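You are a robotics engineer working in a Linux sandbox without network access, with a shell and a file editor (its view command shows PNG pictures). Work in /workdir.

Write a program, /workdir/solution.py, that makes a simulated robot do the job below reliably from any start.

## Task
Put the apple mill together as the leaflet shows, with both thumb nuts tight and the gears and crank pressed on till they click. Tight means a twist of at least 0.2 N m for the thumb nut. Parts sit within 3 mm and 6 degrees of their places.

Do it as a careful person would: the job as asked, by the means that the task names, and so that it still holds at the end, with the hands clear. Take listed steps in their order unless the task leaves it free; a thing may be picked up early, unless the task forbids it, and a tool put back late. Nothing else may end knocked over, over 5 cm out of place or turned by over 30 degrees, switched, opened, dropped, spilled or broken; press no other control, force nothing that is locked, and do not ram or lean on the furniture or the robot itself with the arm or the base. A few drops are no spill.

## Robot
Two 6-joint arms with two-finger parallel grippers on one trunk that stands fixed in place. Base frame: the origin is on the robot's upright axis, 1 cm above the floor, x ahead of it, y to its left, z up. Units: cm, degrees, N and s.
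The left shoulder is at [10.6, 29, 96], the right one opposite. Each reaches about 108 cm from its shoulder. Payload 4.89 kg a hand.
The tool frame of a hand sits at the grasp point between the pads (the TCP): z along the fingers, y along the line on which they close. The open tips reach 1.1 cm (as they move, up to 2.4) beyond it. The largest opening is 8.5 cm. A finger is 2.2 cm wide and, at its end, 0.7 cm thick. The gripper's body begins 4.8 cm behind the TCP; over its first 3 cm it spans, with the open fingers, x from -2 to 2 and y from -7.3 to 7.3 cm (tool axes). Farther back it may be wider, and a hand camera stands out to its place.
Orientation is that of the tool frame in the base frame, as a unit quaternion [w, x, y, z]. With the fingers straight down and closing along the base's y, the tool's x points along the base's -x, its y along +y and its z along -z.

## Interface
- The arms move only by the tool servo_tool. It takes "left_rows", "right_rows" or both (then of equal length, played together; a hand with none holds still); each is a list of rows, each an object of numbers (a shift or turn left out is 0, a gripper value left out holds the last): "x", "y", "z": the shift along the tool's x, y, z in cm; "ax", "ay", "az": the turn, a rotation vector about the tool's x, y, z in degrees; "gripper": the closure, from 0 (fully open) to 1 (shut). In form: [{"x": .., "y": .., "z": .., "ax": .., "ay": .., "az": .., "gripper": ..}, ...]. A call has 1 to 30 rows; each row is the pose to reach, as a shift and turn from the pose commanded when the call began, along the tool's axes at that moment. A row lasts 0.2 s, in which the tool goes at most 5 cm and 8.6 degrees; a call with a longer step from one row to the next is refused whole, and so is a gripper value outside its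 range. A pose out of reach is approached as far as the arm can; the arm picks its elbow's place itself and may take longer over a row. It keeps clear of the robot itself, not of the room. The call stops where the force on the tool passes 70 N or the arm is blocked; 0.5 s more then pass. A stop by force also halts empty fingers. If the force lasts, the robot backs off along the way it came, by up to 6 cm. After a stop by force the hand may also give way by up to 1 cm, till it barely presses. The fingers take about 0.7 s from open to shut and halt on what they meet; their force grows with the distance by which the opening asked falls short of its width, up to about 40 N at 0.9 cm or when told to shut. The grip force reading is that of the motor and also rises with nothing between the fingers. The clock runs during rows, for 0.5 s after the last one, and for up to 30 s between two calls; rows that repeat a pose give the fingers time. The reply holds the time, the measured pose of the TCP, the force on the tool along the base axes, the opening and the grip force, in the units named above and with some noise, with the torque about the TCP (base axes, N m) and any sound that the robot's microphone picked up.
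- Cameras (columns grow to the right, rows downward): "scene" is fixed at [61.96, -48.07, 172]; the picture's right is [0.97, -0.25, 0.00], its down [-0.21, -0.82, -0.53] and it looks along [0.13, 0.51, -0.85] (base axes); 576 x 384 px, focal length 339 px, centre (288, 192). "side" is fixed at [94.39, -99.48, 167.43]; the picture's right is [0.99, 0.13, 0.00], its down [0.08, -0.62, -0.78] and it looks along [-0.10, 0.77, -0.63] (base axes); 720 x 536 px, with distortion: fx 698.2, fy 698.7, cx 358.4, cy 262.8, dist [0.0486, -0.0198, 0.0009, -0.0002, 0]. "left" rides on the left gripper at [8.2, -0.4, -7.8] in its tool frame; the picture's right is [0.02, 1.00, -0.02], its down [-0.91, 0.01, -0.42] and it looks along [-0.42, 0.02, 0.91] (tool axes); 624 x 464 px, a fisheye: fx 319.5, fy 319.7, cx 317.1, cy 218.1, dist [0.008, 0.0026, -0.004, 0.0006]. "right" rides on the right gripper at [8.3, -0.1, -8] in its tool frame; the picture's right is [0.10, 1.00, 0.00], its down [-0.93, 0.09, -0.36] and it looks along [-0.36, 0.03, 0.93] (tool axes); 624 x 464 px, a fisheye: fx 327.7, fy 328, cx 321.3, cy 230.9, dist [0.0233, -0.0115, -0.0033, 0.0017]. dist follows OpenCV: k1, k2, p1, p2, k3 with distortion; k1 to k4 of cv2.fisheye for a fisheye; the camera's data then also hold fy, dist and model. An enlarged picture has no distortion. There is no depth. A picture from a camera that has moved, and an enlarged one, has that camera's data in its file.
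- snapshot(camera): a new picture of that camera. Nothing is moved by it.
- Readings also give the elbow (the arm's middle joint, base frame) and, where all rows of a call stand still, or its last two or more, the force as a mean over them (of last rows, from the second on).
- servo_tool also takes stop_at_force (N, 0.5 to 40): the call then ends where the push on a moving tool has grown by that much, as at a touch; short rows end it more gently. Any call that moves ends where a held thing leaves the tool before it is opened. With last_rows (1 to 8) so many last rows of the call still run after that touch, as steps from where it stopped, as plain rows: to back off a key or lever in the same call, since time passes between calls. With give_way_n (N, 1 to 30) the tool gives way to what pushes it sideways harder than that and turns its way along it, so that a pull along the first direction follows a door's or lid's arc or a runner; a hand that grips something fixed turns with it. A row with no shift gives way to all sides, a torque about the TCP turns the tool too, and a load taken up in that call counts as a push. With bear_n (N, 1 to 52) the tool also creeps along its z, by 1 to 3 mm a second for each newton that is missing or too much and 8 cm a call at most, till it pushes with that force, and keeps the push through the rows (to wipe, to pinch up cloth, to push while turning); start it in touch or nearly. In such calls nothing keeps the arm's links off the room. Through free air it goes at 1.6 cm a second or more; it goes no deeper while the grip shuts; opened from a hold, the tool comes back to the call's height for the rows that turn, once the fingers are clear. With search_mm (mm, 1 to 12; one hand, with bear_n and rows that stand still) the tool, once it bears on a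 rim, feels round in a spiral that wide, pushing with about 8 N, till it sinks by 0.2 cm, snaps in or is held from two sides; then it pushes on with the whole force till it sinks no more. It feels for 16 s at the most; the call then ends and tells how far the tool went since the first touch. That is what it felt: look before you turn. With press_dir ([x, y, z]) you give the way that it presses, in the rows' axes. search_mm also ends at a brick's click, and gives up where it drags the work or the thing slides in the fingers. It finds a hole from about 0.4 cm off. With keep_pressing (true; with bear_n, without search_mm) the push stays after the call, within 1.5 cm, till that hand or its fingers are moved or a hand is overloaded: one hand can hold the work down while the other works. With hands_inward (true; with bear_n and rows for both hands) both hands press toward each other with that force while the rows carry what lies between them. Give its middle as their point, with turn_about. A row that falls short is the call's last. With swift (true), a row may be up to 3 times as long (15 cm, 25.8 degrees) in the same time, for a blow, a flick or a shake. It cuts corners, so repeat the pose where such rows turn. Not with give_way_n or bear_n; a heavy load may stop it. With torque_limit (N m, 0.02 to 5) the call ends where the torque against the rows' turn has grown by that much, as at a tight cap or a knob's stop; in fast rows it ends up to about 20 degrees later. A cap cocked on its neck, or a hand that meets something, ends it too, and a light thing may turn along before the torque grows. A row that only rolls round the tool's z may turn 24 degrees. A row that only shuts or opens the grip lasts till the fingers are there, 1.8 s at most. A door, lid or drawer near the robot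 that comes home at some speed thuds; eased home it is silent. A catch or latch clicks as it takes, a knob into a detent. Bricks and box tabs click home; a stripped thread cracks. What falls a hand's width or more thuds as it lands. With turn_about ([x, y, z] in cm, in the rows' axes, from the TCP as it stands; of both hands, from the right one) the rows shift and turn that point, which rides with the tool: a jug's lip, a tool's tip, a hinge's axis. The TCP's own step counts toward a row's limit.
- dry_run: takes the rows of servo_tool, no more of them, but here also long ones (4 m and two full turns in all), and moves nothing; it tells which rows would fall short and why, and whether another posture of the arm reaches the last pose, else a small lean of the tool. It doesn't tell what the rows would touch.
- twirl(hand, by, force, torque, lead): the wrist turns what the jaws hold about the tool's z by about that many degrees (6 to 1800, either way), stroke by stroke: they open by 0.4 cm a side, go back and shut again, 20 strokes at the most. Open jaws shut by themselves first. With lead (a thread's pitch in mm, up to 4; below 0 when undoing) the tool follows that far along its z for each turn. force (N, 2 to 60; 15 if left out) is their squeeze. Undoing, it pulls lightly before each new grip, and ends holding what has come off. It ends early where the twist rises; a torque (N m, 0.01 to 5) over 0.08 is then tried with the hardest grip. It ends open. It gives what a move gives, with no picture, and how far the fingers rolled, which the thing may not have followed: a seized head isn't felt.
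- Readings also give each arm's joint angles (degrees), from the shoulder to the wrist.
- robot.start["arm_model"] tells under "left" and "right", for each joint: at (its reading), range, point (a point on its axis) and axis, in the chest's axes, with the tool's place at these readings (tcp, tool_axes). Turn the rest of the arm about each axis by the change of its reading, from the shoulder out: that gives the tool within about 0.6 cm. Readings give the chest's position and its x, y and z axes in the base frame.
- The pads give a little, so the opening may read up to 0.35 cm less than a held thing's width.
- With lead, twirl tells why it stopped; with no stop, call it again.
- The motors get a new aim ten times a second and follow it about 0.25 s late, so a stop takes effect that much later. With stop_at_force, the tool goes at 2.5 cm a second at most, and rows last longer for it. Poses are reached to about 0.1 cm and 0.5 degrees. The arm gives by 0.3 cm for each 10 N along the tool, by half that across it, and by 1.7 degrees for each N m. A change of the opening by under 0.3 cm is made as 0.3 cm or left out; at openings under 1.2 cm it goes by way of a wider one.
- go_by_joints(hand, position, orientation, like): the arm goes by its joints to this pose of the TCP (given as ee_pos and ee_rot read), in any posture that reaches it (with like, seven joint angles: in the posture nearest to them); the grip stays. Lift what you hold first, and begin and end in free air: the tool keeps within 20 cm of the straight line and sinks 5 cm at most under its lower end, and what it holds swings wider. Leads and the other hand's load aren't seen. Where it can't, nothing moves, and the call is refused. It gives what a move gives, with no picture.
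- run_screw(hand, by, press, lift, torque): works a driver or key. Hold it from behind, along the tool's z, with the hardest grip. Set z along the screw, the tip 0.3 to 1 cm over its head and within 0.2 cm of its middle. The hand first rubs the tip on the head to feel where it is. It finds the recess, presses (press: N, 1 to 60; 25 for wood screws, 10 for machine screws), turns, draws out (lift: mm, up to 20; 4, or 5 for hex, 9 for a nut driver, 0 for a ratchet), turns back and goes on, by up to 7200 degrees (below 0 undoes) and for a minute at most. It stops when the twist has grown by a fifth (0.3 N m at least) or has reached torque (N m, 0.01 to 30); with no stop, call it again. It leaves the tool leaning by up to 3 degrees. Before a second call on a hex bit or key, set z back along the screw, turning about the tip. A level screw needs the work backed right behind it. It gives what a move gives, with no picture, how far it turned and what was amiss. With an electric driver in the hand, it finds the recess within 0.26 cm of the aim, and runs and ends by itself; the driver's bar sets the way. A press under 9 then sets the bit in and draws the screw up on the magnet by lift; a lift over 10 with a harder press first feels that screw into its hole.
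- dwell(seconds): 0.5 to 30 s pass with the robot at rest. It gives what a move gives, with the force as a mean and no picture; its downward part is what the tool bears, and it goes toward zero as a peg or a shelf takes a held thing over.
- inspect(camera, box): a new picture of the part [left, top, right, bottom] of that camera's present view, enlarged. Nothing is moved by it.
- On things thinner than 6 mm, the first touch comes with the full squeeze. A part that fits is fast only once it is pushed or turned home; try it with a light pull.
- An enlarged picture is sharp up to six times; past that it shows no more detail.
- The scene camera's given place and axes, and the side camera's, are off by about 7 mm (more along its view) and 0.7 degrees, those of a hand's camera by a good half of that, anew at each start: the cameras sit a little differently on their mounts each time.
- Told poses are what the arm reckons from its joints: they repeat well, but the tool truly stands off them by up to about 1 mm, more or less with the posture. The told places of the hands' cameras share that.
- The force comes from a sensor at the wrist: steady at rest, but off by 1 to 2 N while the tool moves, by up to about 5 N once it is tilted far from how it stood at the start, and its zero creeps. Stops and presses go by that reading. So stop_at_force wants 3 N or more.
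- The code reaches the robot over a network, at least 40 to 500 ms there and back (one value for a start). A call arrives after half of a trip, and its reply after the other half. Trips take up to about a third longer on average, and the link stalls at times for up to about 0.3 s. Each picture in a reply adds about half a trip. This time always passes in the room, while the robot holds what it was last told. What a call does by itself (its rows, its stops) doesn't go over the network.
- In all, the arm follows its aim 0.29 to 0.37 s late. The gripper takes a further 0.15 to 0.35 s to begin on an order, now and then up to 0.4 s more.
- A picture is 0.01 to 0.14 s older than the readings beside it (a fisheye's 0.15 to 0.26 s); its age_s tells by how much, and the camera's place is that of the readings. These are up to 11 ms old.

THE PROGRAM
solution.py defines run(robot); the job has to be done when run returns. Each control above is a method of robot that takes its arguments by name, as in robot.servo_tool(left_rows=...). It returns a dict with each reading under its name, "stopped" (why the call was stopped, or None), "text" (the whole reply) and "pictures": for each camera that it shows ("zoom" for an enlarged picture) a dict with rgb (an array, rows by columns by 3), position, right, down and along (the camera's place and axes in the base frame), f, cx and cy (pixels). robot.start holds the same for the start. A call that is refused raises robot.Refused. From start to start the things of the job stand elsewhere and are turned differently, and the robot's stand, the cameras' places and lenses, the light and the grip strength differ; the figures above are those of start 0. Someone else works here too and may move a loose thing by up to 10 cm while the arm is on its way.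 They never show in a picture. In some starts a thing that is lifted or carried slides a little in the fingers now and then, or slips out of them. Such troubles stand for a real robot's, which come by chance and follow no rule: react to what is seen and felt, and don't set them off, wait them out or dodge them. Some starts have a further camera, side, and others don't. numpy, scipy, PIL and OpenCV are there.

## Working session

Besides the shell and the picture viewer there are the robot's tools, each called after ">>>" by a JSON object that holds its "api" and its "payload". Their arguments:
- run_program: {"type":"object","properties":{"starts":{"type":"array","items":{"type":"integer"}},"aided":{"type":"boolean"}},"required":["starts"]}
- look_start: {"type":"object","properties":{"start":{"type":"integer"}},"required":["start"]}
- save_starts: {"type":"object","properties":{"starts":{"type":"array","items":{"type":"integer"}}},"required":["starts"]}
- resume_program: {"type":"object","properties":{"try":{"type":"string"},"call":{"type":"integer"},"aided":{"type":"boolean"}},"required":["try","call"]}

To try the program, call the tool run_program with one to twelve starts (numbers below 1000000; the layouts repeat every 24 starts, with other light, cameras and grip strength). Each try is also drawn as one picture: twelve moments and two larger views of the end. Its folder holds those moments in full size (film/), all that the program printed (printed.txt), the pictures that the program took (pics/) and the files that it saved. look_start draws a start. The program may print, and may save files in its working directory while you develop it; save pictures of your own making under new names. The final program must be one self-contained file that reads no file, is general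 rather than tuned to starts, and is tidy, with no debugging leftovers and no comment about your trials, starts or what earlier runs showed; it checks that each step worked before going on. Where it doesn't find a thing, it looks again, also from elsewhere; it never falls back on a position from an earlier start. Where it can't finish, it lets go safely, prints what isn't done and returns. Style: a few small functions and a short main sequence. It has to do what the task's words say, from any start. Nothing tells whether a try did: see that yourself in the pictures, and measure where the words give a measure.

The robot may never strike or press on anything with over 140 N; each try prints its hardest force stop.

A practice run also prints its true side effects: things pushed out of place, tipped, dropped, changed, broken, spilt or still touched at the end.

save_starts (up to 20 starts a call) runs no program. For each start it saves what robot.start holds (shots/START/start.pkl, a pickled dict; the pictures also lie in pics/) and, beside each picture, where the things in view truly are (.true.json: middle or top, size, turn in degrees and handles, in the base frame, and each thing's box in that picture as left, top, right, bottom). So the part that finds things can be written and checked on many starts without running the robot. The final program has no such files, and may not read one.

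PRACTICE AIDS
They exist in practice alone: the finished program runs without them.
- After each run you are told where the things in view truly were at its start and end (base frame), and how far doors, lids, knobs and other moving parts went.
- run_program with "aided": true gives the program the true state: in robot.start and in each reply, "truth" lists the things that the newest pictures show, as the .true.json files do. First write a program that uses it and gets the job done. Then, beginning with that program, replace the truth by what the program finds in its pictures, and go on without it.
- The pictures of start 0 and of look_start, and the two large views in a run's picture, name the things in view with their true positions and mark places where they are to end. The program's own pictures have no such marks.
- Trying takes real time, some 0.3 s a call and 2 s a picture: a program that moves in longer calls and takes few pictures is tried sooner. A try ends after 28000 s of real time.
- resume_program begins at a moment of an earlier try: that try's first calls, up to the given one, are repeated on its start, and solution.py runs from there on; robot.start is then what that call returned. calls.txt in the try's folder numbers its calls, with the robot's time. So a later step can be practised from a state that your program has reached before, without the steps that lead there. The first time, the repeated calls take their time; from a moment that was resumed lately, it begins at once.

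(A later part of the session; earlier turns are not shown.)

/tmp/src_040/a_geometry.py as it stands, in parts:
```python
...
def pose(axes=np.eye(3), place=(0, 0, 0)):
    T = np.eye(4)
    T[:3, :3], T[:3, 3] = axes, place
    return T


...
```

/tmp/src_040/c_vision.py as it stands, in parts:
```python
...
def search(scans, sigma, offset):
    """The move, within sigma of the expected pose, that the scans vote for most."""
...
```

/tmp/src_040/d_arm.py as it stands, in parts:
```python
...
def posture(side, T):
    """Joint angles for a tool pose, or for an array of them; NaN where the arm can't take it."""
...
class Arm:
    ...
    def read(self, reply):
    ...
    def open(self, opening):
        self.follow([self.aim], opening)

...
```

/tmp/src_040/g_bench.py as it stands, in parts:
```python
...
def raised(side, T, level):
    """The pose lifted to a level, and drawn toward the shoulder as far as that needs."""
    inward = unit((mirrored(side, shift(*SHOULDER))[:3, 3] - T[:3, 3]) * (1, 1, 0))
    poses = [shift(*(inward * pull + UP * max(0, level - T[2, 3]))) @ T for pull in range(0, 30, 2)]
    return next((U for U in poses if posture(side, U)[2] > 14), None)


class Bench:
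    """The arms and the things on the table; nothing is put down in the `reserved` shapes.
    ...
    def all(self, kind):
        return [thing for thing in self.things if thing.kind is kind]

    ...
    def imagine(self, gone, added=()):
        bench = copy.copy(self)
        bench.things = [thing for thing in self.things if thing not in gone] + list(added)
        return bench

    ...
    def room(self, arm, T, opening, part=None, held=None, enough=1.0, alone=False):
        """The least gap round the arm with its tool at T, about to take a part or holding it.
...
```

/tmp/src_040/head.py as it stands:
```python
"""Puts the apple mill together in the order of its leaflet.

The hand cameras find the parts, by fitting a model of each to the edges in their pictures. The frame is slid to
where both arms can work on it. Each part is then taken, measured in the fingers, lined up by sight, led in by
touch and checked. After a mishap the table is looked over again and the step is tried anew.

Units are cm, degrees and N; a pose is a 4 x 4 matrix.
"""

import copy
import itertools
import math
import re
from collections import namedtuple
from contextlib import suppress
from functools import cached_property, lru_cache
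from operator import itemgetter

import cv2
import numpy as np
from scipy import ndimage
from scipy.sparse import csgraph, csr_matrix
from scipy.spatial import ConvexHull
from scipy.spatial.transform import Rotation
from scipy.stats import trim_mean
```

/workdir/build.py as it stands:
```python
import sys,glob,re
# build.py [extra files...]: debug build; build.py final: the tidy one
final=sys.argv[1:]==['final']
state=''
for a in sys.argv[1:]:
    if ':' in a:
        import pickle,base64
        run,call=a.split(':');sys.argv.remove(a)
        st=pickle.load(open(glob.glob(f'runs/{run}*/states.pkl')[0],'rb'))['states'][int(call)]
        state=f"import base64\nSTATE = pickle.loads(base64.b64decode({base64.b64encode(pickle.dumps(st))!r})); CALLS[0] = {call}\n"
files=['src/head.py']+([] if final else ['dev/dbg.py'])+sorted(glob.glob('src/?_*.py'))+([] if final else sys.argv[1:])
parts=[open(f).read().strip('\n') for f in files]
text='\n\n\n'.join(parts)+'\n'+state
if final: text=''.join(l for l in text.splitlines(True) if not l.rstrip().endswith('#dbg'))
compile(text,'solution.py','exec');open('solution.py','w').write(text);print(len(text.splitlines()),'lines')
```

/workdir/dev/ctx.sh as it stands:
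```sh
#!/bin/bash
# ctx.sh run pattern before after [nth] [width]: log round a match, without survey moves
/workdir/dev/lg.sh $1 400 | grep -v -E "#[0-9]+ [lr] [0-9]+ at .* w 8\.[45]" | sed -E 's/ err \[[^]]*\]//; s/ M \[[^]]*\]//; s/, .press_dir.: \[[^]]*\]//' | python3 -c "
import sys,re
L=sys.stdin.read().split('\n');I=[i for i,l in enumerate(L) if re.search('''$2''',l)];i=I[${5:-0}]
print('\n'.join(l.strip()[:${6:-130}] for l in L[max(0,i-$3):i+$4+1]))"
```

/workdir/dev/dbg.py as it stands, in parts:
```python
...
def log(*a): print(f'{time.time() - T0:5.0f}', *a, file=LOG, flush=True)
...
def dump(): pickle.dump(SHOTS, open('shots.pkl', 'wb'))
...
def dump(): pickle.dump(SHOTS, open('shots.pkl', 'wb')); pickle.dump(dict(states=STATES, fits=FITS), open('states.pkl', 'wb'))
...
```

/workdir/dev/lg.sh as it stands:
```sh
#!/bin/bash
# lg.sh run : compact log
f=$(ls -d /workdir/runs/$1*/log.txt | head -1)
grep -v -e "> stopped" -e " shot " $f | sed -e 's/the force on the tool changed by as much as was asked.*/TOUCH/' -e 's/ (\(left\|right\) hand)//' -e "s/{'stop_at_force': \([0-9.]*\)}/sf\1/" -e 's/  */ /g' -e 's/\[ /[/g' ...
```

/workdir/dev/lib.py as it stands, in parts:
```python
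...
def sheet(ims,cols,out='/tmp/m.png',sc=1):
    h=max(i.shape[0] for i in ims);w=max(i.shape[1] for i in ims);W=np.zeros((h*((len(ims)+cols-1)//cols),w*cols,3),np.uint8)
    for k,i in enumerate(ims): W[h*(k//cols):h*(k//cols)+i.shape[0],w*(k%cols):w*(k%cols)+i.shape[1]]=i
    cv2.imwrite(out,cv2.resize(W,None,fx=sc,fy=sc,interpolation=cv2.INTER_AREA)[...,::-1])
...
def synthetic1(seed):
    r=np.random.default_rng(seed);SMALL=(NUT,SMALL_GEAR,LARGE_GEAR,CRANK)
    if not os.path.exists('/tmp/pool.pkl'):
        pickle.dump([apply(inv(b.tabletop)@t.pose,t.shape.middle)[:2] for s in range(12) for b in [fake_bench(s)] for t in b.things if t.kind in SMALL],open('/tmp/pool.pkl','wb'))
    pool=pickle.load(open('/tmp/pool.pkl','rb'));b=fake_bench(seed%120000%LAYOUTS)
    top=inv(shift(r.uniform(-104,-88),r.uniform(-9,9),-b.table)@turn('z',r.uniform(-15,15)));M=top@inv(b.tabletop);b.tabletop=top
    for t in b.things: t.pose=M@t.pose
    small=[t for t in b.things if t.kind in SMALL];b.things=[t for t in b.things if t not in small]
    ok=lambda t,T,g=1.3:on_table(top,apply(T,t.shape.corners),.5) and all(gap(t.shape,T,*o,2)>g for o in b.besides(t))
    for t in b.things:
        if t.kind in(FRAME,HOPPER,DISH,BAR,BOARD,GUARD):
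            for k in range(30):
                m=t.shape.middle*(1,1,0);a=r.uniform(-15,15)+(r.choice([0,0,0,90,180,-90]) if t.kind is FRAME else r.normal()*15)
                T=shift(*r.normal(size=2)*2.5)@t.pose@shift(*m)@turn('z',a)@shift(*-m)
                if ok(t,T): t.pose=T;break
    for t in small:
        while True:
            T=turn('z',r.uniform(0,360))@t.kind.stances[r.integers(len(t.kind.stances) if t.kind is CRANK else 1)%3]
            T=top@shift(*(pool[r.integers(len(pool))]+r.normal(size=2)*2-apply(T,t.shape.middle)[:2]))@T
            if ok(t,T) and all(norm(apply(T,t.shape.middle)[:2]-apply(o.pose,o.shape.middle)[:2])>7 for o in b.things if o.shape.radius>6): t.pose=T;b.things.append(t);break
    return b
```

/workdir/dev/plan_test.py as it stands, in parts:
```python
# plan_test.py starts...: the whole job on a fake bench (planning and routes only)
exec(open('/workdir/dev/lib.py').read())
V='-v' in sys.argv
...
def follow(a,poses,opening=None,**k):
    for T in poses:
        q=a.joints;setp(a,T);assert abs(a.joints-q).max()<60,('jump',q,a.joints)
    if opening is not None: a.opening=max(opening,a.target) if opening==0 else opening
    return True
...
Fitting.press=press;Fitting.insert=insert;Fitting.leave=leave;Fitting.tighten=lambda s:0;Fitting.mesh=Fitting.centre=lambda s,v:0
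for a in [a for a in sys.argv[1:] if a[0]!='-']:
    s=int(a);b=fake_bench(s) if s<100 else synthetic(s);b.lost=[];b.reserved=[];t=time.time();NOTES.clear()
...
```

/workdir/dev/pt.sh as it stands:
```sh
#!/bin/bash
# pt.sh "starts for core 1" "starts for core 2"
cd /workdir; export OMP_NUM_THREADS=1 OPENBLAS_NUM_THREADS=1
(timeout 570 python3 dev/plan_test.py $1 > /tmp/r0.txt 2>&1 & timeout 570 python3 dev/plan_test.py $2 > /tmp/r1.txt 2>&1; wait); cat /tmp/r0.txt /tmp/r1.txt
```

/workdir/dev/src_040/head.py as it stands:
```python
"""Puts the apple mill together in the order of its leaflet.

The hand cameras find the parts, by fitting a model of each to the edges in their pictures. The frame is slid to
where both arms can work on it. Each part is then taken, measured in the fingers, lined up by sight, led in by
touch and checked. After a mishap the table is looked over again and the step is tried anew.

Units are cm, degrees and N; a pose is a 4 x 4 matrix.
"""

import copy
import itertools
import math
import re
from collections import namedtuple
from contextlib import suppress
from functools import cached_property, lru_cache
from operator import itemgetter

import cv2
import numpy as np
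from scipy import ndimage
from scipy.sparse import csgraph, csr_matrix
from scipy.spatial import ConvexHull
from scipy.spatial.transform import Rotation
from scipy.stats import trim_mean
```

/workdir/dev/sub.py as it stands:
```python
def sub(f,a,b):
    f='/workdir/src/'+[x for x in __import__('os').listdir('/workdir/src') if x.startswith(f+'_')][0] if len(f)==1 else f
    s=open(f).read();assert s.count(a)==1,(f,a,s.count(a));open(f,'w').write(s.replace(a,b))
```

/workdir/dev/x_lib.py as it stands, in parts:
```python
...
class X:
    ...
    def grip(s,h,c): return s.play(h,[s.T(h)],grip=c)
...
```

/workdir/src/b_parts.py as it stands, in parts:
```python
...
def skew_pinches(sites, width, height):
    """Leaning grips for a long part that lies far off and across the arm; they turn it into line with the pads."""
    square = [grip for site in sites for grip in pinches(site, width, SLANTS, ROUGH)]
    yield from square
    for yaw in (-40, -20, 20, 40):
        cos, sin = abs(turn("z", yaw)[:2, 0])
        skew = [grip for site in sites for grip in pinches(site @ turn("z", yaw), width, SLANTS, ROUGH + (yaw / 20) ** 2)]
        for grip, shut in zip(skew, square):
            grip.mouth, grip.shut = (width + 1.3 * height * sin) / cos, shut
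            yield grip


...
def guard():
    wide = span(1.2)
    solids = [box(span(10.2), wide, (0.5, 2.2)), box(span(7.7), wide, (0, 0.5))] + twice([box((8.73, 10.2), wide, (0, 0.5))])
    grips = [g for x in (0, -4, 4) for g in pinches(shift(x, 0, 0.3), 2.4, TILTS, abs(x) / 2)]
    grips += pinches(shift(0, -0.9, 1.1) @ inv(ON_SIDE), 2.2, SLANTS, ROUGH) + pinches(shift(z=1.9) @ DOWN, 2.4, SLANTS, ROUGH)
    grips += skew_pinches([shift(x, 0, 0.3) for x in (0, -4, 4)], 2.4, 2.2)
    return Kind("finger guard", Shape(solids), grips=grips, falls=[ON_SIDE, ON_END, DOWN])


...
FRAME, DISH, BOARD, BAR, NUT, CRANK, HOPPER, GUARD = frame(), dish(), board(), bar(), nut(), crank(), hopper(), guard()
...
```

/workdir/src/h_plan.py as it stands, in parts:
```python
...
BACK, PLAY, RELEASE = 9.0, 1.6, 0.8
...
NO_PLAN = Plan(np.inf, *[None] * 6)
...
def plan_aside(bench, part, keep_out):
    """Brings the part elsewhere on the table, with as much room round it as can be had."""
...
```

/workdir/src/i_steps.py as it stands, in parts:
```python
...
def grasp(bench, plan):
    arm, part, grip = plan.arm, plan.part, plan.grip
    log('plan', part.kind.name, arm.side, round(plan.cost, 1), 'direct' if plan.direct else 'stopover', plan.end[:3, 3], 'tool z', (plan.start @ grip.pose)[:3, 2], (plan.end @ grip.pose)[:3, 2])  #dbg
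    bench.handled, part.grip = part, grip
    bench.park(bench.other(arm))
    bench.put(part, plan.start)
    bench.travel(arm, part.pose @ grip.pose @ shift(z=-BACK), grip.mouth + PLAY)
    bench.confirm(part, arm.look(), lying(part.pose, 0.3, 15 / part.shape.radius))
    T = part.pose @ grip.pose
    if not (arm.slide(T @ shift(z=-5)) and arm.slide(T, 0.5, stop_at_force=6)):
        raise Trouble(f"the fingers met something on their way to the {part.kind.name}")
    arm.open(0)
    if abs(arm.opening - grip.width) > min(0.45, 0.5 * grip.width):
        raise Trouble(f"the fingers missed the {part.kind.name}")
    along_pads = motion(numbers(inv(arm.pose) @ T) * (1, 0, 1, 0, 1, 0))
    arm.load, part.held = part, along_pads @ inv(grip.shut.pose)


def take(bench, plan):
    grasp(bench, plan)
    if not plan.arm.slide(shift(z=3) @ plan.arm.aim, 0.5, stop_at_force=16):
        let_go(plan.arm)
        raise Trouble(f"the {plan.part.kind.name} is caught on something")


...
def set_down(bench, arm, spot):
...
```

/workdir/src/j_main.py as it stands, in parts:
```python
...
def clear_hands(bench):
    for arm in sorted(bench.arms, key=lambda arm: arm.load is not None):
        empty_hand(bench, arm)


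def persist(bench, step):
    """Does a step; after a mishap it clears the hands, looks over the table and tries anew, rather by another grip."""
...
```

```bash
cd /workdir && dev/ctx.sh 042_start40 "SKEW bearing" 0 8 0 170; dev/ctx.sh 042_start40 "SKEW bearing" 0 10 1 170;  dev/ctx.sh 042_start39 "SKEW bearing" 0 8 0 170; dev/ctx.sh 042_start39 "SKEW bearing" 0 9 1 170; grep -a "found bearing" runs/042_start40/log.txt runs/042_start39/log.txt | cut -c1-150
```

```text
147 SKEW bearing bar 10.0 3.5281878165014304 [.77 . 2.88]
147 plan bearing bar right 2.7 direct [63. -57. 74.78] tool z [.29 .5 -.82] [-.53 -.23 -.82]
168 #36 r 22 at [88.92 -42.79 85.05] F [-1.9 .9 .3] w 5.12
169 fit bearing bar .87 149 [.03 .04 . -.02 0 -.09]
170 #38 r 3 at [90.02 -40.8 81.79] F [-2.2 .9 .7] w 5.12
172 #39 r 12 sf6 at [91.49 -38.35 77.71] F [-1.2 1.2 .9] w 5.12
174 #40 r 1 at [91.42 -38.33 78.53] F [-1.8 .3 3.] w .0 stopped in row 1: the held thing left the tool; the commanded pose is now the measured one
174 TROUBLE the fingers missed the bearing bar
175 #41 r 1 at [91.43 -38.35 78.56] F [-1.6 1. 2.8] w .8
283 SKEW bearing bar 7.0 2.376895778664326 [.77 . 2.88]
283 plan bearing bar right 2.7 direct [63. -57. 74.78] tool z [.41 .4 -.82] [-.57 -.04 -.82]
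286 #89 l 21 at [39.87 67.78 112.9] F [.3 -.1 .1] w 3.17
289 #90 r 22 at [87.83 -41.72 85.1] F [-1.6 .9 1.] w 3.9
291 fit bearing bar .96 158 [.1 -.03 .01 0 . .07]
292 #92 r 3 at [89.4 -40.34 81.7] F [-1.3 .9 .9] w 3.9
293 #93 r 11 sf6 at [91.43 -38.31 77.72] F [-.9 1.2 .9] w 3.9
295 #94 r 1 at [91.42 -38.43 78.27] F [-3.8 .3 10.5] w 1.79
296 #95 r 7 sf16 at [91.45 -38.4 78.54] F [-2. 1.4 .9] w .0 stopped in row 3: TOUCH
296 TROUBLE the bearing bar slipped out of the fingers
298 #96 r 1 at [91.45 -38.4 78.58] F [-2.4 1.4 1.1] w 2.5
143 SKEW bearing bar 10.0 3.5281878165014304 [.77 . 2.88]
143 plan bearing bar right 2.7 direct [75. -54. 74.85] tool z [.31 .49 -.82] [-.25 -.52 -.82]
164 #36 r 19 at [78.76 -42.52 85.07] F [.7 -.9 .2] w 5.11
166 fit bearing bar .83 152 [. .04 -.01 .02 0 -.04]
166 #38 r 3 at [79.89 -40.55 81.77] F [.6 -.6 -.4] w 5.11
168 #39 r 12 sf6 at [81.53 -38.05 77.73] F [.9 -.8 .1] w 5.11
170 #40 r 1 at [81.56 -38.19 78.62] F [-1.6 -.8 17.2] w .0
170 TROUBLE the fingers missed the bearing bar
172 #41 r 1 at [81.56 -38.2 78.67] F [-.2 -1.4 1.7] w .8
280 SKEW bearing bar 7.0 2.376895778664326 [.77 . 2.88]
280 plan bearing bar right 2.7 direct [75. -48. 74.85] tool z [-.15 .55 -.82] [.25 -.52 -.82]
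283 #89 l 22 at [40.01 67.82 112.99] F [.6 .4 .5] w 3.15
287 #90 r 22 at [83.6 -43.79 85.1] F [1. -1.2 1.3] w 3.95
288 fit bearing bar .87 158 [. .04 .01 0 0 .01]
289 #92 r 3 at [83.07 -41.61 81.85] F [1.4 -1.5 1.5] w 3.95
291 #93 r 12 sf6 at [82.35 -38.83 77.73] F [1.2 -1. 1.2] w 3.95
292 #94 r 1 at [82.39 -38.84 77.97] F [1.5 -1.2 6.4] w 1.71
294 #95 r 7 sf16 at [82.36 -38.83 80.76] F [1.2 -.8 -1.3] w 1.71
302 #96 r 28 at [75.24 -46.91 87.38] F [-.3 1.2 -1.5] w 1.71
runs/042_start40/log.txt:  144 found bearing bar 0.81 [ 91.89 -37.6   74.8 ] 20 [ 0. -0.  1.]
runs/042_start40/log.txt:  144 found bearing bar 0.81 [ 62.5  -45.35  74.76] 164 [-0. -0.  1.]
runs/042_start40/log.txt:  245 found bearing bar 0.78 [ 92.09 -37.83  74.76] 24 [ 0. -0.  1.]
runs/042_start40/log.txt:  426 found bearing bar 0.86 [ 92.76 -39.07  74.8 ] 40 [0. 0. 1.]
runs/042_start40/log.txt:  568 found bearing bar 0.85 [ 92.57 -38.81  74.79] 43 [ 0. -0.  1.]
runs/042_start39/log.txt:  137 found bearing bar 0.87 [ 81.84 -37.44  74.87] 98 [-0. -0.  1.]
runs/042_start39/log.txt:  137 found bearing bar 0.69 [ 87.74 -42.41  74.85] 87 [-0. -0.  1.]
runs/042_start39/log.txt:  242 found bearing bar 0.77 [ 82.08 -38.07  74.85] 85 [-0. -0.  1.]
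runs/042_start39/log.txt:  443 found bearing bar 0.83 [ 75.18 -48.85  74.87] 113 [-0. -0.  1.]
```

```bash
cd /workdir && python3 - <<'EOF'
exec(open('dev/sub.py').read())
sub('b', 'for yaw in (-40, -20, 20, 40):', 'for yaw in (-40, -30, -20, 20, 30, 40):')
sub('i', '''    arm.open(0)
    if abs(arm.opening''', '''    for opening in (grip.width, grip.mouth + RELEASE) * 2 * (grip.shut is not grip):
        arm.follow([T], opening)
    arm.open(0)
    if abs(arm.opening''')
EOF
cat > dev/skew.py <<'EOF'
import traceback
DONE = []
def skews(bench):
    for k, (kind, n, cost, steep) in enumerate(((BAR, 0, 8.25, 0), (BAR, 1, 8.25, 1), (BAR, 0, 7, 1), (BAR, 1, 7, 0), (BAR, 0, 10, 1), (BAR, 1, 10, 0), (GUARD, 0, 10, 1))):
        if k in DONE: continue
        DONE.append(k); part = bench.all(kind)[n]; old = {g: g.cost for g in kind.grips}
        for g in kind.grips: g.cost = 0 if g.cost == cost and g.shut is not g and (abs(g.pose[2, 2]) < .7) == steep else 60
        plan = plan_aside(bench, part, [])
        for g in kind.grips: g.cost = old[g]
        if plan is NO_PLAN or plan.cost > 50: continue
        log('SKEW', kind.name, plan.grip.cost, steep, plan.grip.shut.pose[0, 3].round())
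        take(bench, plan); set_down(bench, plan.arm, plan.end)
def run(robot):
    try:
        bench = Bench(robot); persist(bench, skews); clear_hands(bench)
    except Exception: log(traceback.format_exc()); print(traceback.format_exc()[-600:])
    dump()
EOF
python3 build.py dev/skew.py
cat > /tmp/sk.sh <<'EOF'
for r in $@; do echo == $r; /workdir/dev/lg.sh $r 400 | sed -E 's/ err \[[^]]*\]//; s/ at \[[^]]*\]//' | python3 -c "
import sys,re
L=sys.stdin.read().split('\n')
for i,l in enumerate(L):
    if 'SKEW' in l:
        out=[]
        for x in L[i+2:i+26]:
            if 'SKEW' in x or 'way to' in x: break
            m=re.search(r'F \[\S+ \S+ (\S+)\].* w ([\d.]+)',x)
            out.append('w'+m[2]+'/'+m[1] if m else x.strip().split(' ',1)[1][:70].replace('bearing bar','').replace('finger guard',''))
            if 'TROUBLE' in x: break
        print(l[:70],' '.join([o for o in out[3:] if o[0]=='w'][:9]),[o for o in out if o[0]!='w'][-1])
"; done
EOF
```

```text
2160 lines
```

>>> {"api": "run_program", "payload": {"starts": [39,40,60], "aided": true}}

```text
start 39: the program ran to its end; ended at 367 s after 162 calls; force stops 0; side effects: none; picture: runs/043_start39/film.png
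truly, at the start (base frame, cm): mill frame middle [81.5, 6.0, 82.0], turned -83.0 degrees; pulp dish middle [65.6, 24.7, 77.1], turned 11.0 degrees; long roller middle [88.7, 33.6, 78.9], turned 1.0 degrees; short roller middle [79.6, 34.6, 78.9], turned 1.0 degrees; scraper board middle [68.0, 33.9, 79.2], turned -69.0 degrees; bearing bar middle [81.8, -37.4, 75.5], turned 98.0 degrees; scraper board middle [63.0, 42.2, 79.2], turned -100.0 degrees; bearing bar middle [87.7, -42.3, 75.5], turned -93.0 degrees; hopper middle [95.4, -11.7, 79.1], turned 17.0 degrees; finger guard middle [90.6, 53.4, 76.0], turned -145.0 degrees; large gear middle [74.6, -27.5, 76.3], turned 121.0 degrees; small gear middle [102.4, -40.7, 76.3], turned -95.0 degrees; crank middle [68.3, -14.5, 76.1], turned 173.0 degrees; thumb nut middle [97.5, 0.3, 75.9], turned 169.0 degrees; thumb nut middle [64.6, -3.0, 75.9], turned 21.0 degrees; roller rest middle [84.2, 35.2, 77.0], turned 1.0 degrees
truly, at the end (base frame, cm): mill frame middle [81.5, 6.0, 82.0], turned -83.0 degrees; pulp dish middle [65.6, 24.7, 77.1], turned 11.0 degrees; long roller middle [88.7, 33.6, 78.9], turned 1.0 degrees; short roller middle [79.6, 34.6, 78.9], turned 1.0 degrees; scraper board middle [68.0, 33.9, 79.2], turned -69.0 degrees; bearing bar middle [78.0, -57.0, 75.5], turned -64.0 degrees; scraper board middle [63.0, 42.2, 79.2], turned -100.0 degrees; bearing bar middle [87.1, -48.1, 75.5], turned -71.0 degrees; hopper middle [95.4, -11.7, 79.1], turned 17.0 degrees; finger guard middle [75.4, 56.9, 76.0], turned 177.0 degrees; large gear middle [74.6, -27.5, 76.3], turned 121.0 degrees; small gear middle [102.4, -40.7, 76.3], turned -95.0 degrees; crank middle [68.3, -14.5, 76.1], turned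 173.0 degrees; thumb nut middle [97.5, 0.3, 75.9], turned 169.0 degrees; thumb nut middle [64.6, -3.0, 75.9], turned 21.0 degrees

start 40: the program ran to its end; ended at 409 s after 147 calls; force stops 0; side effects: none; picture: runs/043_start40/film.png
truly, at the start (base frame, cm): mill frame middle [83.8, -2.4, 81.9], turned -6.0 degrees; pulp dish middle [63.1, 2.5, 77.0], turned -55.0 degrees; long roller middle [78.7, -30.9, 78.8], turned -90.0 degrees; short roller middle [79.8, -21.9, 78.8], turned -90.0 degrees; scraper board middle [66.5, 27.9, 79.1], turned -108.0 degrees; bearing bar middle [91.9, -37.6, 75.4], turned 20.0 degrees; scraper board middle [68.9, 34.2, 79.1], turned -92.0 degrees; bearing bar middle [62.5, -45.3, 75.4], turned 164.0 degrees; hopper middle [95.1, 22.7, 79.0], turned 87.0 degrees; finger guard middle [73.3, 42.1, 75.9], turned -178.0 degrees; large gear middle [58.5, -31.7, 76.2], turned 10.0 degrees; small gear middle [78.4, 22.7, 76.2], turned -98.0 degrees; crank middle [77.6, -41.5, 76.0], turned 152.0 degrees; thumb nut middle [63.6, -21.0, 75.8], turned -120.0 degrees; thumb nut middle [55.3, -18.0, 75.8], turned 163.0 degrees; roller rest middle [80.4, -26.6, 76.9], turned -90.0 degrees
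truly, at the end (base frame, cm): mill frame middle [83.8, -2.4, 81.9], turned -6.0 degrees; pulp dish middle [63.1, 2.5, 77.0], turned -55.0 degrees; long roller middle [78.7, -30.9, 78.8], turned -90.0 degrees; short roller middle [79.8, -21.9, 78.8], turned -90.0 degrees; scraper board middle [66.5, 27.9, 79.1], turned -108.0 degrees; bearing bar middle [63.2, -56.9, 75.6], turned 160.0 degrees; scraper board middle [68.9, 34.2, 79.1], turned -92.0 degrees; bearing bar middle [99.0, -50.8, 75.4], turned 30.0 degrees; hopper middle [95.1, 22.7, 79.0], turned 87.0 degrees; finger guard middle [71.6, 54.3, 75.9], turned 143.0 degrees; large gear middle [58.5, -31.7, 76.2], turned 10.0 degrees; small gear middle [78.4, 22.7, 76.2], turned -98.0 degrees; crank middle [77.6, -41.5, 76.0], turned 152.0 degrees; thumb nut middle [63.6, -21.0, 75.8], turned -120.0 degrees; thumb nut middle [55.3, -18.0, 75.8], turned 163.0 degrees
Mishap: the bearing bar is not where it was.

start 60: the program ran to its end; ended at 342 s after 140 calls; force stops 0; side effects: none; picture: runs/043_start60/film.png
truly, at the start (base frame, cm): mill frame middle [82.3, 10.1, 81.0], turned -81.0 degrees; pulp dish middle [73.0, 30.3, 76.1], turned -75.0 degrees; long roller middle [90.2, 47.0, 77.8], turned 110.0 degrees; short roller middle [92.3, 38.1, 77.8], turned 110.0 degrees; scraper board middle [64.9, 39.6, 78.2], turned -92.0 degrees; bearing bar middle [74.5, -39.3, 74.4], turned -100.0 degrees; scraper board middle [62.3, 45.0, 78.2], turned -81.0 degrees; bearing bar middle [98.4, -39.9, 74.4], turned -98.0 degrees; hopper middle [93.4, -12.0, 78.1], turned 9.0 degrees; finger guard middle [94.0, 30.0, 74.9], turned 6.0 degrees; large gear middle [85.3, -32.7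, 75.2], turned 90.0 degrees; small gear middle [99.9, 7.1, 75.2], turned -77.0 degrees; crank middle [74.3, -23.4, 75.0], turned 24.0 degrees; thumb nut middle [63.8, 1.4, 74.8], turned 54.0 degrees; thumb nut middle [75.6, -6.1, 74.8], turned 70.0 degrees; roller rest middle [90.2, 42.3, 75.9], turned 110.0 degrees
truly, at the end (base frame, cm): mill frame middle [82.3, 10.1, 81.0], turned -81.0 degrees; pulp dish middle [73.0, 30.3, 76.1], turned -75.0 degrees; long roller middle [90.2, 47.0, 77.8], turned 110.0 degrees; short roller middle [92.3, 38.1, 77.8], turned 110.0 degrees; scraper board middle [64.9, 39.6, 78.2], turned -92.0 degrees; bearing bar middle [72.0, -44.6, 74.4], turned 97.0 degrees; scraper board middle [62.3, 45.0, 78.2], turned -81.0 degrees; bearing bar middle [93.2, -45.0, 74.4], turned -157.0 degrees; hopper middle [93.4, -12.0, 78.1], turned 9.0 degrees; finger guard middle [94.0, 30.0, 74.9], turned 6.0 degrees; large gear middle [85.3, -32.7, 75.2], turned 90.0 degrees; small gear middle [99.9, 7.1, 75.2], turned -77.0 degrees; crank middle [74.3, -23.4, 75.0], turned 24.0 degrees; thumb nut middle [63.8, 1.4, 74.8], turned 54.0 degrees; thumb nut middle [75.6, -6.1, 74.8], turned 70.0 degrees
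```

```bash
cd /workdir; bash /tmp/sk.sh 043_start39 043_start40 043_start60
```

```text
== 043_start39
 139 SKEW bearing bar 8.25 0 1.0 w4.51/1.4 w4.51/.7 w1.89/12.2 w3.64/.9 w1.68/1.2 w3.67/.9 w1.68/.8 w1.68/-1.4 w1.68/-1.7 fit  .79 122 [-.02 0 .02 . . -.19]
 184 SKEW bearing bar 8.25 1 -4.0 w4.44/.2 w1.89/.1 w3.67/. w1.71/-.1 w3.67/-.2 w1.68/-.2 w1.68/-2.8 w1.68/-1.7 w1.68/-2.2 fit  .85 122 [0 .06 .02 0 . .44]
 210 SKEW bearing bar 7.0 1 1.0 w3.95/.8 w3.95/1.5 w1.71/3.1 w3.18/1. w1.71/1. w3.18/1.2 w1.71/1.2 w1.71/-1.1 w1.71/. fit  .85 126 [-.03 -.01 .01 . 0 .73]
 242 SKEW bearing bar 7.0 0 -5.0 w3.95/1.1 w1.71/3.2 w3.18/.4 w1.71/.7 w3.11/.7 w1.71/.8 w1.71/-1.8 w1.71/-2. w1.71/-1.9 fit  .82 124 [-.06 -.08 .02 . . -.76]
 273 SKEW bearing bar 10.0 1 7.0 w5.14/.6 w5.14/.8 w2.62/.7 w4.38/.9 w1.68/.8 w4.27/.7 w1.68/.7 w1.68/-1.8 w1.68/-1.8 fit  .83 132 [-.01 -.02 .01 0 . .01]
 310 SKEW bearing bar 10.0 0 1.0 w5.11/.6 w5.11/.4 w1.68/2. w4.27/.3 w2.34/.4 w4.3/.6 w1.68/.7 w1.68/-2. w1.68/-2.6 fit  .83 122 [-.18 -.06 .02 . . .45]
== 043_start40
 134 SKEW bearing bar 8.25 0 1.0 w4.51/1.7 w4.51/.8 w1.47/16.8 w3.68/1.9 w1.63/15.6 w3.68/-.5 w1.25/5.9 w1.25/-1.5 w1.25/-4.3 fit  .43 122 [-.13 -.07 . . . -3.3]
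 182 SKEW bearing bar 8.25 1 -4.0 w4.42/-2.9 w1.92/16.9 w3.65/-3.9 w1.66/13.6 w3.68/-3.1 w1.66/-2.8 w1.66/-5.4 w1.66/-1.8 w1.66/-1.3 fit  .96 112 [-.03 .04 .01 0 . .27]
 219 SKEW bearing bar 7.0 1 1.0  TROUBLE the  is not where it was
 340 SKEW bearing bar 10.0 1 7.0 w5.12/-.3 w5.12/-.1 w1.79/2.7 w4.29/.6 w1.89/13.2 w4.32/-.3 w1.66/4.2 w1.66/-2.1 w1.66/-.8 fit  .91 132 [-.08 -.13 .01 . . .78]
== 043_start60
 144 SKEW bearing bar 8.25 0 1.0 w4.51/1. w4.51/.5 w1.67/.7 w3.67/.2 w1.73/.3 w3.73/.2 w1.67/.6 w1.67/-3.3 w1.67/-4.4 fit  .85 122 [-.25 .04 .01 0 0 -.44]
 198 SKEW bearing bar 8.25 1 -4.0 w4.43/-.4 w1.67/1.5 w3.67/-.9 w1.67/-.8 w3.67/-.8 w1.67/.5 w1.67/-3.6 w1.67/-2.6 w1.67/-2.5 fit  .87 114 [.08 .07 .01 0 . -.06]
 226 SKEW bearing bar 7.0 1 -4.0 w3.92/-1.8 w1.67/-2.7 w3.21/-2.1 w1.73/-2.3 w3.21/-2. w1.67/-2. w1.67/-5.3 w1.67/-4.8 w1.67/-4.5 fit  .87 114 [.05 -.04 .01 . 0 -.38]
 253 SKEW bearing bar 7.0 0 1.0 w3.97/. w1.73/2.2 w3.21/.1 w1.73/.1 w3.21/.5 w1.73/-.2 w1.67/-3.2 w1.67/-3.1 w1.67/-3.1 fit  .89 132 [-.11 . .01 0 -.02 -.43]
 285 SKEW bearing bar 10.0 1 7.0 w5.16/-1.6 w5.16/-1.4 w1.73/.5 w4.32/-1.3 w1.73/-1.7 w4.32/-1.5 w1.73/-1.2 w1.67/-5. w1.67/-4.1 fit  .82 132 [-.3 .1 .01 0 -.02 -.45]Traceback (most recent call last):
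  File "<string>", line 10, in <module>
    out.append('w'+m[2]+'/'+m[1] if m else x.strip().split(' ',1)[1][:70].replace('bearing bar','').replace('finger guard',''))
                                           ~~~~~~~~~~~~~~~~~~~~~~^^^
IndexError: list index out of range
Traceback (most recent call last):
  File "<string>", line 10, in <module>
    out.append('w'+m[2]+'/'+m[1] if m else x.strip().split(' ',1)[1][:70].replace('bearing bar','').replace('finger guard',''))
                                           ~~~~~~~~~~~~~~~~~~~~~~^^^
IndexError: list index out of range
Traceback (most recent call last):
  File "<string>", line 10, in <module>
    out.append('w'+m[2]+'/'+m[1] if m else x.strip().split(' ',1)[1][:70].replace('bearing bar','').replace('finger guard',''))
                                           ~~~~~~~~~~~~~~~~~~~~~~^^^
IndexError: list index out of range
```

```bash
cd /workdir && python3 - <<'EOF'
s=open('/workdir/dev/lib.py').read()
s=s.replace("if t.kind is FRAME else r.normal()*15)","if t.kind is FRAME else r.normal()*(15 if seed%120000<500 or t.kind is BOARD else 90))")
open('/workdir/dev/lib.py','w').write(s)
EOF
python3 build.py final
export OMP_NUM_THREADS=1 OPENBLAS_NUM_THREADS=1; rm -f /tmp/fail_*.png; (timeout 3500 python3 dev/plan_test.py -d $(seq 0 17) $(seq 500 599) > /tmp/p0.txt 2>&1 & timeout 3500 python3 dev/plan_test.py -d -m $(seq 0 17) $(seq 600 699) > /tmp/p1.txt 2>&1; wait); grep -c " ok " /tmp/p0.txt /tmp/p1.txt; grep -v " ok " /tmp/p0.txt /tmp/p1.txt | cut -c1-250
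```

```text
2068 lines
Still running in the background as job /tmp/bash_jobs.1000/655709960344 (pid 15822).
```

```bash
sleep 575
```

```text
(no output)
```

```bash
sleep 575
```

```text
(no output)
```

```bash
sleep 575
```

```text
(no output)
```

```bash
sleep 575; grep -c " ok " /tmp/p0.txt /tmp/p1.txt; grep -v " ok " /tmp/p0.txt /tmp/p1.txt | cut -c1-250
```

```text
/tmp/p0.txt:115
/tmp/p1.txt:114
/tmp/p0.txt:4 [84. 19.] -75 -> [73. 22.] -27 disL0 nutL0 fraL0 disL0 rolL2 rolL4 boaL1 boaL1 barR3 barR30> FAIL there is no free way for the right arm 22 s
/tmp/p0.txt:508 [ 78. -16.] 174 -> [ 78. -16.] 174  FAIL there is no place to work on the frame 335 s
/tmp/p0.txt:519 [87. 13.] -94 -> [ 77. -12.] 175 hopR1 craR0 nutL0 nutL0 fraL0 disL0 rolL0 rolL3 boaL4 boaL1 barR2 barR2 nutL1 nutL9> nutR2 geaL7 geaL6 craR28> craL18> craL6 hopR1 guaL23> FAIL there is no free way for the left arm 34 s
/tmp/p1.txt:624 [86. 27.] -68 -> [86. 27.] -68  FAIL there is no place to work on the frame 71 s
/tmp/p1.txt:643 [99.  1.] 108 -> [99.  1.] 108 boaL0 boaL0 disR1 hopL8> craL1 FAIL there is no room for the hopper 40 s
/tmp/p1.txt:656 [100.  -9.] -7 -> [ 78. -21.] 1 hopR1 craR0 fraR2 disR0 rolR1 rolL4 boaL2 boaL8 barR20> FAIL there is no free way for the right arm 16 s
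/tmp/p1.txt:658 [92.  2.] -93 -> [80. 19.] 5 disL0 boaR4 geaR0 fraL0 disL0 rolR1 rolR4 boaR2 boaL1 barR3 barL4 nutR10> nutL1 FAIL there is no way to move the thumb nut 8 s
```

```bash
cd /workdir; python3 - <<'EOF'
exec(open('/workdir/dev/lib.py').read())
F=sorted(glob.glob('/tmp/fail_*.png'));sheet([cv2.imread(f)[:600] for f in F],4,sc=.8)
EOF
python3 - <<'EOF'
s=open('/workdir/dev/plan_test.py').read()
s=s.replace("for a in [a for a in sys.argv[1:] if a[0]!='-']:",'''_route=Bench.route
def route(b,arm,goal,opening):
    try: return _route(b,arm,goal,opening)
    except Trouble:
        L=arm.load
        for name,T in (('start',arm.aim),('goal',goal)) if V else ():
            for h in (0,2,4,8,12,16,20):
                U=raised(arm.side,T,T[2,3]+h)
                print('ROUTE',name,h,None if U is None else (U[:3,3],U[:3,2],posture(arm.side,U).round(),round(b.room(arm,U,opening,L,L and L.held,2.6),1),[t.kind.name for t in b.things if b.imagine([o for o in b.things if o is not t]).room(arm,U,opening,L,L and L.held,2.6)<.8][:3]))
        raise
Bench.route=route
for a in [a for a in sys.argv[1:] if a[0]!='-']:''')
open('/workdir/dev/plan_test.py','w').write(s)
EOF
dev/pt.sh "-v -d 4 519" "-v -d -m 656" | grep -a -e ROUTE -e FAIL | cut -c1-170
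```

```text
ROUTE start 0 (array([101.29, -10.57,  79.06]), array([ 0.65,  0.41, -0.64]), array([  6.,  74.,  47., 168.,  70., 163.]), np.float32(1.0), [])
ROUTE start 2 (array([101.29, -10.57,  81.06]), array([ 0.65,  0.41, -0.64]), array([  6.,  72.,  47., 167.,  70., 163.]), np.float32(1.0), [])
ROUTE start 4 (array([101.29, -10.57,  83.06]), array([ 0.65,  0.41, -0.64]), array([  6.,  71.,  48., 166.,  70., 163.]), np.float32(1.8), [])
ROUTE start 8 (array([101.29, -10.57,  87.06]), array([ 0.65,  0.41, -0.64]), array([  6.,  67.,  48., 163.,  70., 163.]), 2.6, [])
ROUTE start 12 (array([101.29, -10.57,  91.06]), array([ 0.65,  0.41, -0.64]), array([  6.,  64.,  48., 159.,  70., 163.]), 2.6, [])
ROUTE start 16 (array([101.29, -10.57,  95.06]), array([ 0.65,  0.41, -0.64]), array([  6.,  62.,  47., 156.,  70., 163.]), 2.6, [])
ROUTE start 20 (array([101.29, -10.57,  99.06]), array([ 0.65,  0.41, -0.64]), array([  6.,  60.,  45., 152.,  70., 163.]), 2.6, [])
ROUTE goal 0 (array([71.  ,  3.38, 79.06]), array([ 0.72, -0.27, -0.64]), array([  37.,   57.,   83.,  172.,  130., -135.]), np.float32(0.2), ['long roller'])
ROUTE goal 2 (array([71.  ,  3.38, 81.06]), array([ 0.72, -0.27, -0.64]), array([  37.,   55.,   83.,  171.,  130., -135.]), -1.0, ['long roller'])
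ROUTE goal 4 (array([71.  ,  3.38, 83.06]), array([ 0.72, -0.27, -0.64]), array([  37.,   53.,   84.,  169.,  130., -135.]), np.float32(0.2), ['long roller'])
ROUTE goal 8 (array([71.  ,  3.38, 87.06]), array([ 0.72, -0.27, -0.64]), array([  37.,   49.,   84.,  165.,  130., -135.]), np.float32(1.6), [])
ROUTE goal 12 (array([71.  ,  3.38, 91.06]), array([ 0.72, -0.27, -0.64]), array([  37.,   46.,   83.,  161.,  130., -135.]), 2.6, [])
ROUTE goal 16 (array([71.  ,  3.38, 95.06]), array([ 0.72, -0.27, -0.64]), array([  37.,   42.,   82.,  157.,  130., -135.]), 2.6, [])
ROUTE goal 20 (array([71.  ,  3.38, 99.06]), array([ 0.72, -0.27, -0.64]), array([  37.,   39.,   81.,  153.,  130., -135.]), 2.6, [])
4 [84. 19.] -75 -> [73. 22.] -27 disL0 nutL0 fraL0 disL0 rolL2 rolL4 boaL1 boaL1 barR3 barR30> FAIL there is no free way for the right arm 20 s
ROUTE start 0 (array([105.01,  50.27,  80.86]), array([ 0.4 , -0.41, -0.82]), array([-20.,  79.,  19., 115.,  59., 119.]), np.float32(2.2), [])
ROUTE start 2 (array([105.01,  50.27,  82.86]), array([ 0.4 , -0.41, -0.82]), array([-20.,  78.,  18., 113.,  59., 119.]), np.float32(2.3), [])
ROUTE start 4 (array([105.01,  50.27,  84.86]), array([ 0.4 , -0.41, -0.82]), array([-20.,  77.,  17., 111.,  59., 119.]), 2.6, [])
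ROUTE start 8 (array([103.02,  50.1 ,  88.86]), array([ 0.4 , -0.41, -0.82]), array([-20.,  69.,  29., 114.,  58., 119.]), 2.6, [])
ROUTE start 12 (array([103.02,  50.1 ,  92.86]), array([ 0.4 , -0.41, -0.82]), array([-20.,  68.,  25., 109.,  58., 119.]), 2.6, [])
ROUTE start 16 (array([103.02,  50.1 ,  96.86]), array([ 0.4 , -0.41, -0.82]), array([-20.,  68.,  19., 103.,  58., 119.]), 2.6, [])
ROUTE start 20 (array([101.03,  49.94, 100.86]), array([ 0.4 , -0.41, -0.82]), array([-21.,  62.,  26., 103.,  58., 118.]), 2.6, [])
ROUTE goal 0 (array([79.32,  9.22, 80.84]), array([-0.3 , -0.49, -0.82]), array([ 5., 58., 54., 95., 59., 59.]), -1.0, ['crank'])
ROUTE goal 2 (array([79.32,  9.22, 82.84]), array([-0.3 , -0.49, -0.82]), array([ 5., 57., 53., 93., 59., 59.]), -1.0, ['crank'])
ROUTE goal 4 (array([79.32,  9.22, 84.84]), array([-0.3 , -0.49, -0.82]), array([ 5., 56., 52., 91., 59., 59.]), np.float32(0.4), ['crank'])
ROUTE goal 8 (array([79.32,  9.22, 88.84]), array([-0.3 , -0.49, -0.82]), array([ 5., 54., 50., 87., 59., 59.]), np.float32(1.5), [])
ROUTE goal 12 (array([79.32,  9.22, 92.84]), array([-0.3 , -0.49, -0.82]), array([ 5., 53., 46., 82., 59., 59.]), np.float32(2.2), [])
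ROUTE goal 16 (array([79.32,  9.22, 96.84]), array([-0.3 , -0.49, -0.82]), array([ 5., 52., 42., 77., 59., 59.]), 2.6, [])
ROUTE goal 20 (array([ 79.32,   9.22, 100.84]), array([-0.3 , -0.49, -0.82]), array([ 5., 52., 37., 71., 59., 59.]), 2.6, [])
519 [87. 13.] -94 -> [ 77. -12.] 175 hopR1 craR0 nutL0 nutL0 fraL0 disL0 rolL0 rolL3 boaL4 boaL1 barR2 barR2 nutL1 nutL9> nutR2 geaL7 geaL6 craR28> craL18> craL6 hopR1 gu
ROUTE start 0 (array([ 89.3 , -47.79,  80.08]), array([ 0.54, -0.19, -0.82]), array([-12.,  52.,  84., 171.,  94.,   6.]), np.float32(0.2), ['hopper'])
ROUTE start 2 (array([ 89.3 , -47.79,  82.08]), array([ 0.54, -0.19, -0.82]), array([-12.,  50.,  84., 169.,  94.,   6.]), -1.0, ['hopper'])
ROUTE start 4 (array([ 89.3 , -47.79,  84.08]), array([ 0.54, -0.19, -0.82]), array([-12.,  48.,  84., 167.,  94.,   6.]), -1.0, ['hopper'])
ROUTE start 8 (array([ 89.3 , -47.79,  88.08]), array([ 0.54, -0.19, -0.82]), array([-12.,  45.,  83., 163.,  94.,   6.]), np.float32(2.5), [])
ROUTE start 12 (array([ 89.3 , -47.79,  92.08]), array([ 0.54, -0.19, -0.82]), array([-12.,  41.,  82., 158.,  94.,   6.]), 2.6, [])
ROUTE start 16 (array([ 89.3 , -47.79,  96.08]), array([ 0.54, -0.19, -0.82]), array([-12.,  39.,  81., 154.,  94.,   6.]), 2.6, [])
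ROUTE start 20 (array([ 89.3 , -47.79, 100.08]), array([ 0.54, -0.19, -0.82]), array([-12.,  36.,  78., 149.,  94.,   6.]), 2.6, [])
ROUTE goal 0 (array([ 69.23, -53.44,  80.08]), array([ 0.53,  0.22, -0.82]), array([-33.,  34., 118., 174.,  62., -50.]), np.float32(2.0), [])
ROUTE goal 2 (array([ 69.23, -53.44,  82.08]), array([ 0.53,  0.22, -0.82]), array([-33.,  32., 118., 171.,  62., -50.]), 2.6, [])
ROUTE goal 4 (array([ 69.23, -53.44,  84.08]), array([ 0.53,  0.22, -0.82]), array([-33.,  29., 118., 168.,  62., -50.]), 2.6, [])
ROUTE goal 8 (array([ 69.23, -53.44,  88.08]), array([ 0.53,  0.22, -0.82]), array([-33.,  24., 117., 162.,  62., -50.]), 2.6, [])
ROUTE goal 12 (array([ 69.23, -53.44,  92.08]), array([ 0.53,  0.22, -0.82]), array([-33.,  20., 115., 156.,  62., -50.]), 2.6, [])
ROUTE goal 16 (array([ 69.23, -53.44,  96.08]), array([ 0.53,  0.22, -0.82]), array([-33.,  16., 113., 150.,  62., -50.]), 2.6, [])
ROUTE goal 20 (array([ 69.23, -53.44, 100.08]), array([ 0.53,  0.22, -0.82]), array([-33.,  13., 110., 144.,  62., -50.]), 2.6, [])
656 [100.  -9.] -7 -> [ 78. -21.] 1 hopR1 craR0 fraR2 disR0 rolR1 rolL4 boaL2 boaL8 barR20> FAIL there is no free way for the right arm 17 s
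```

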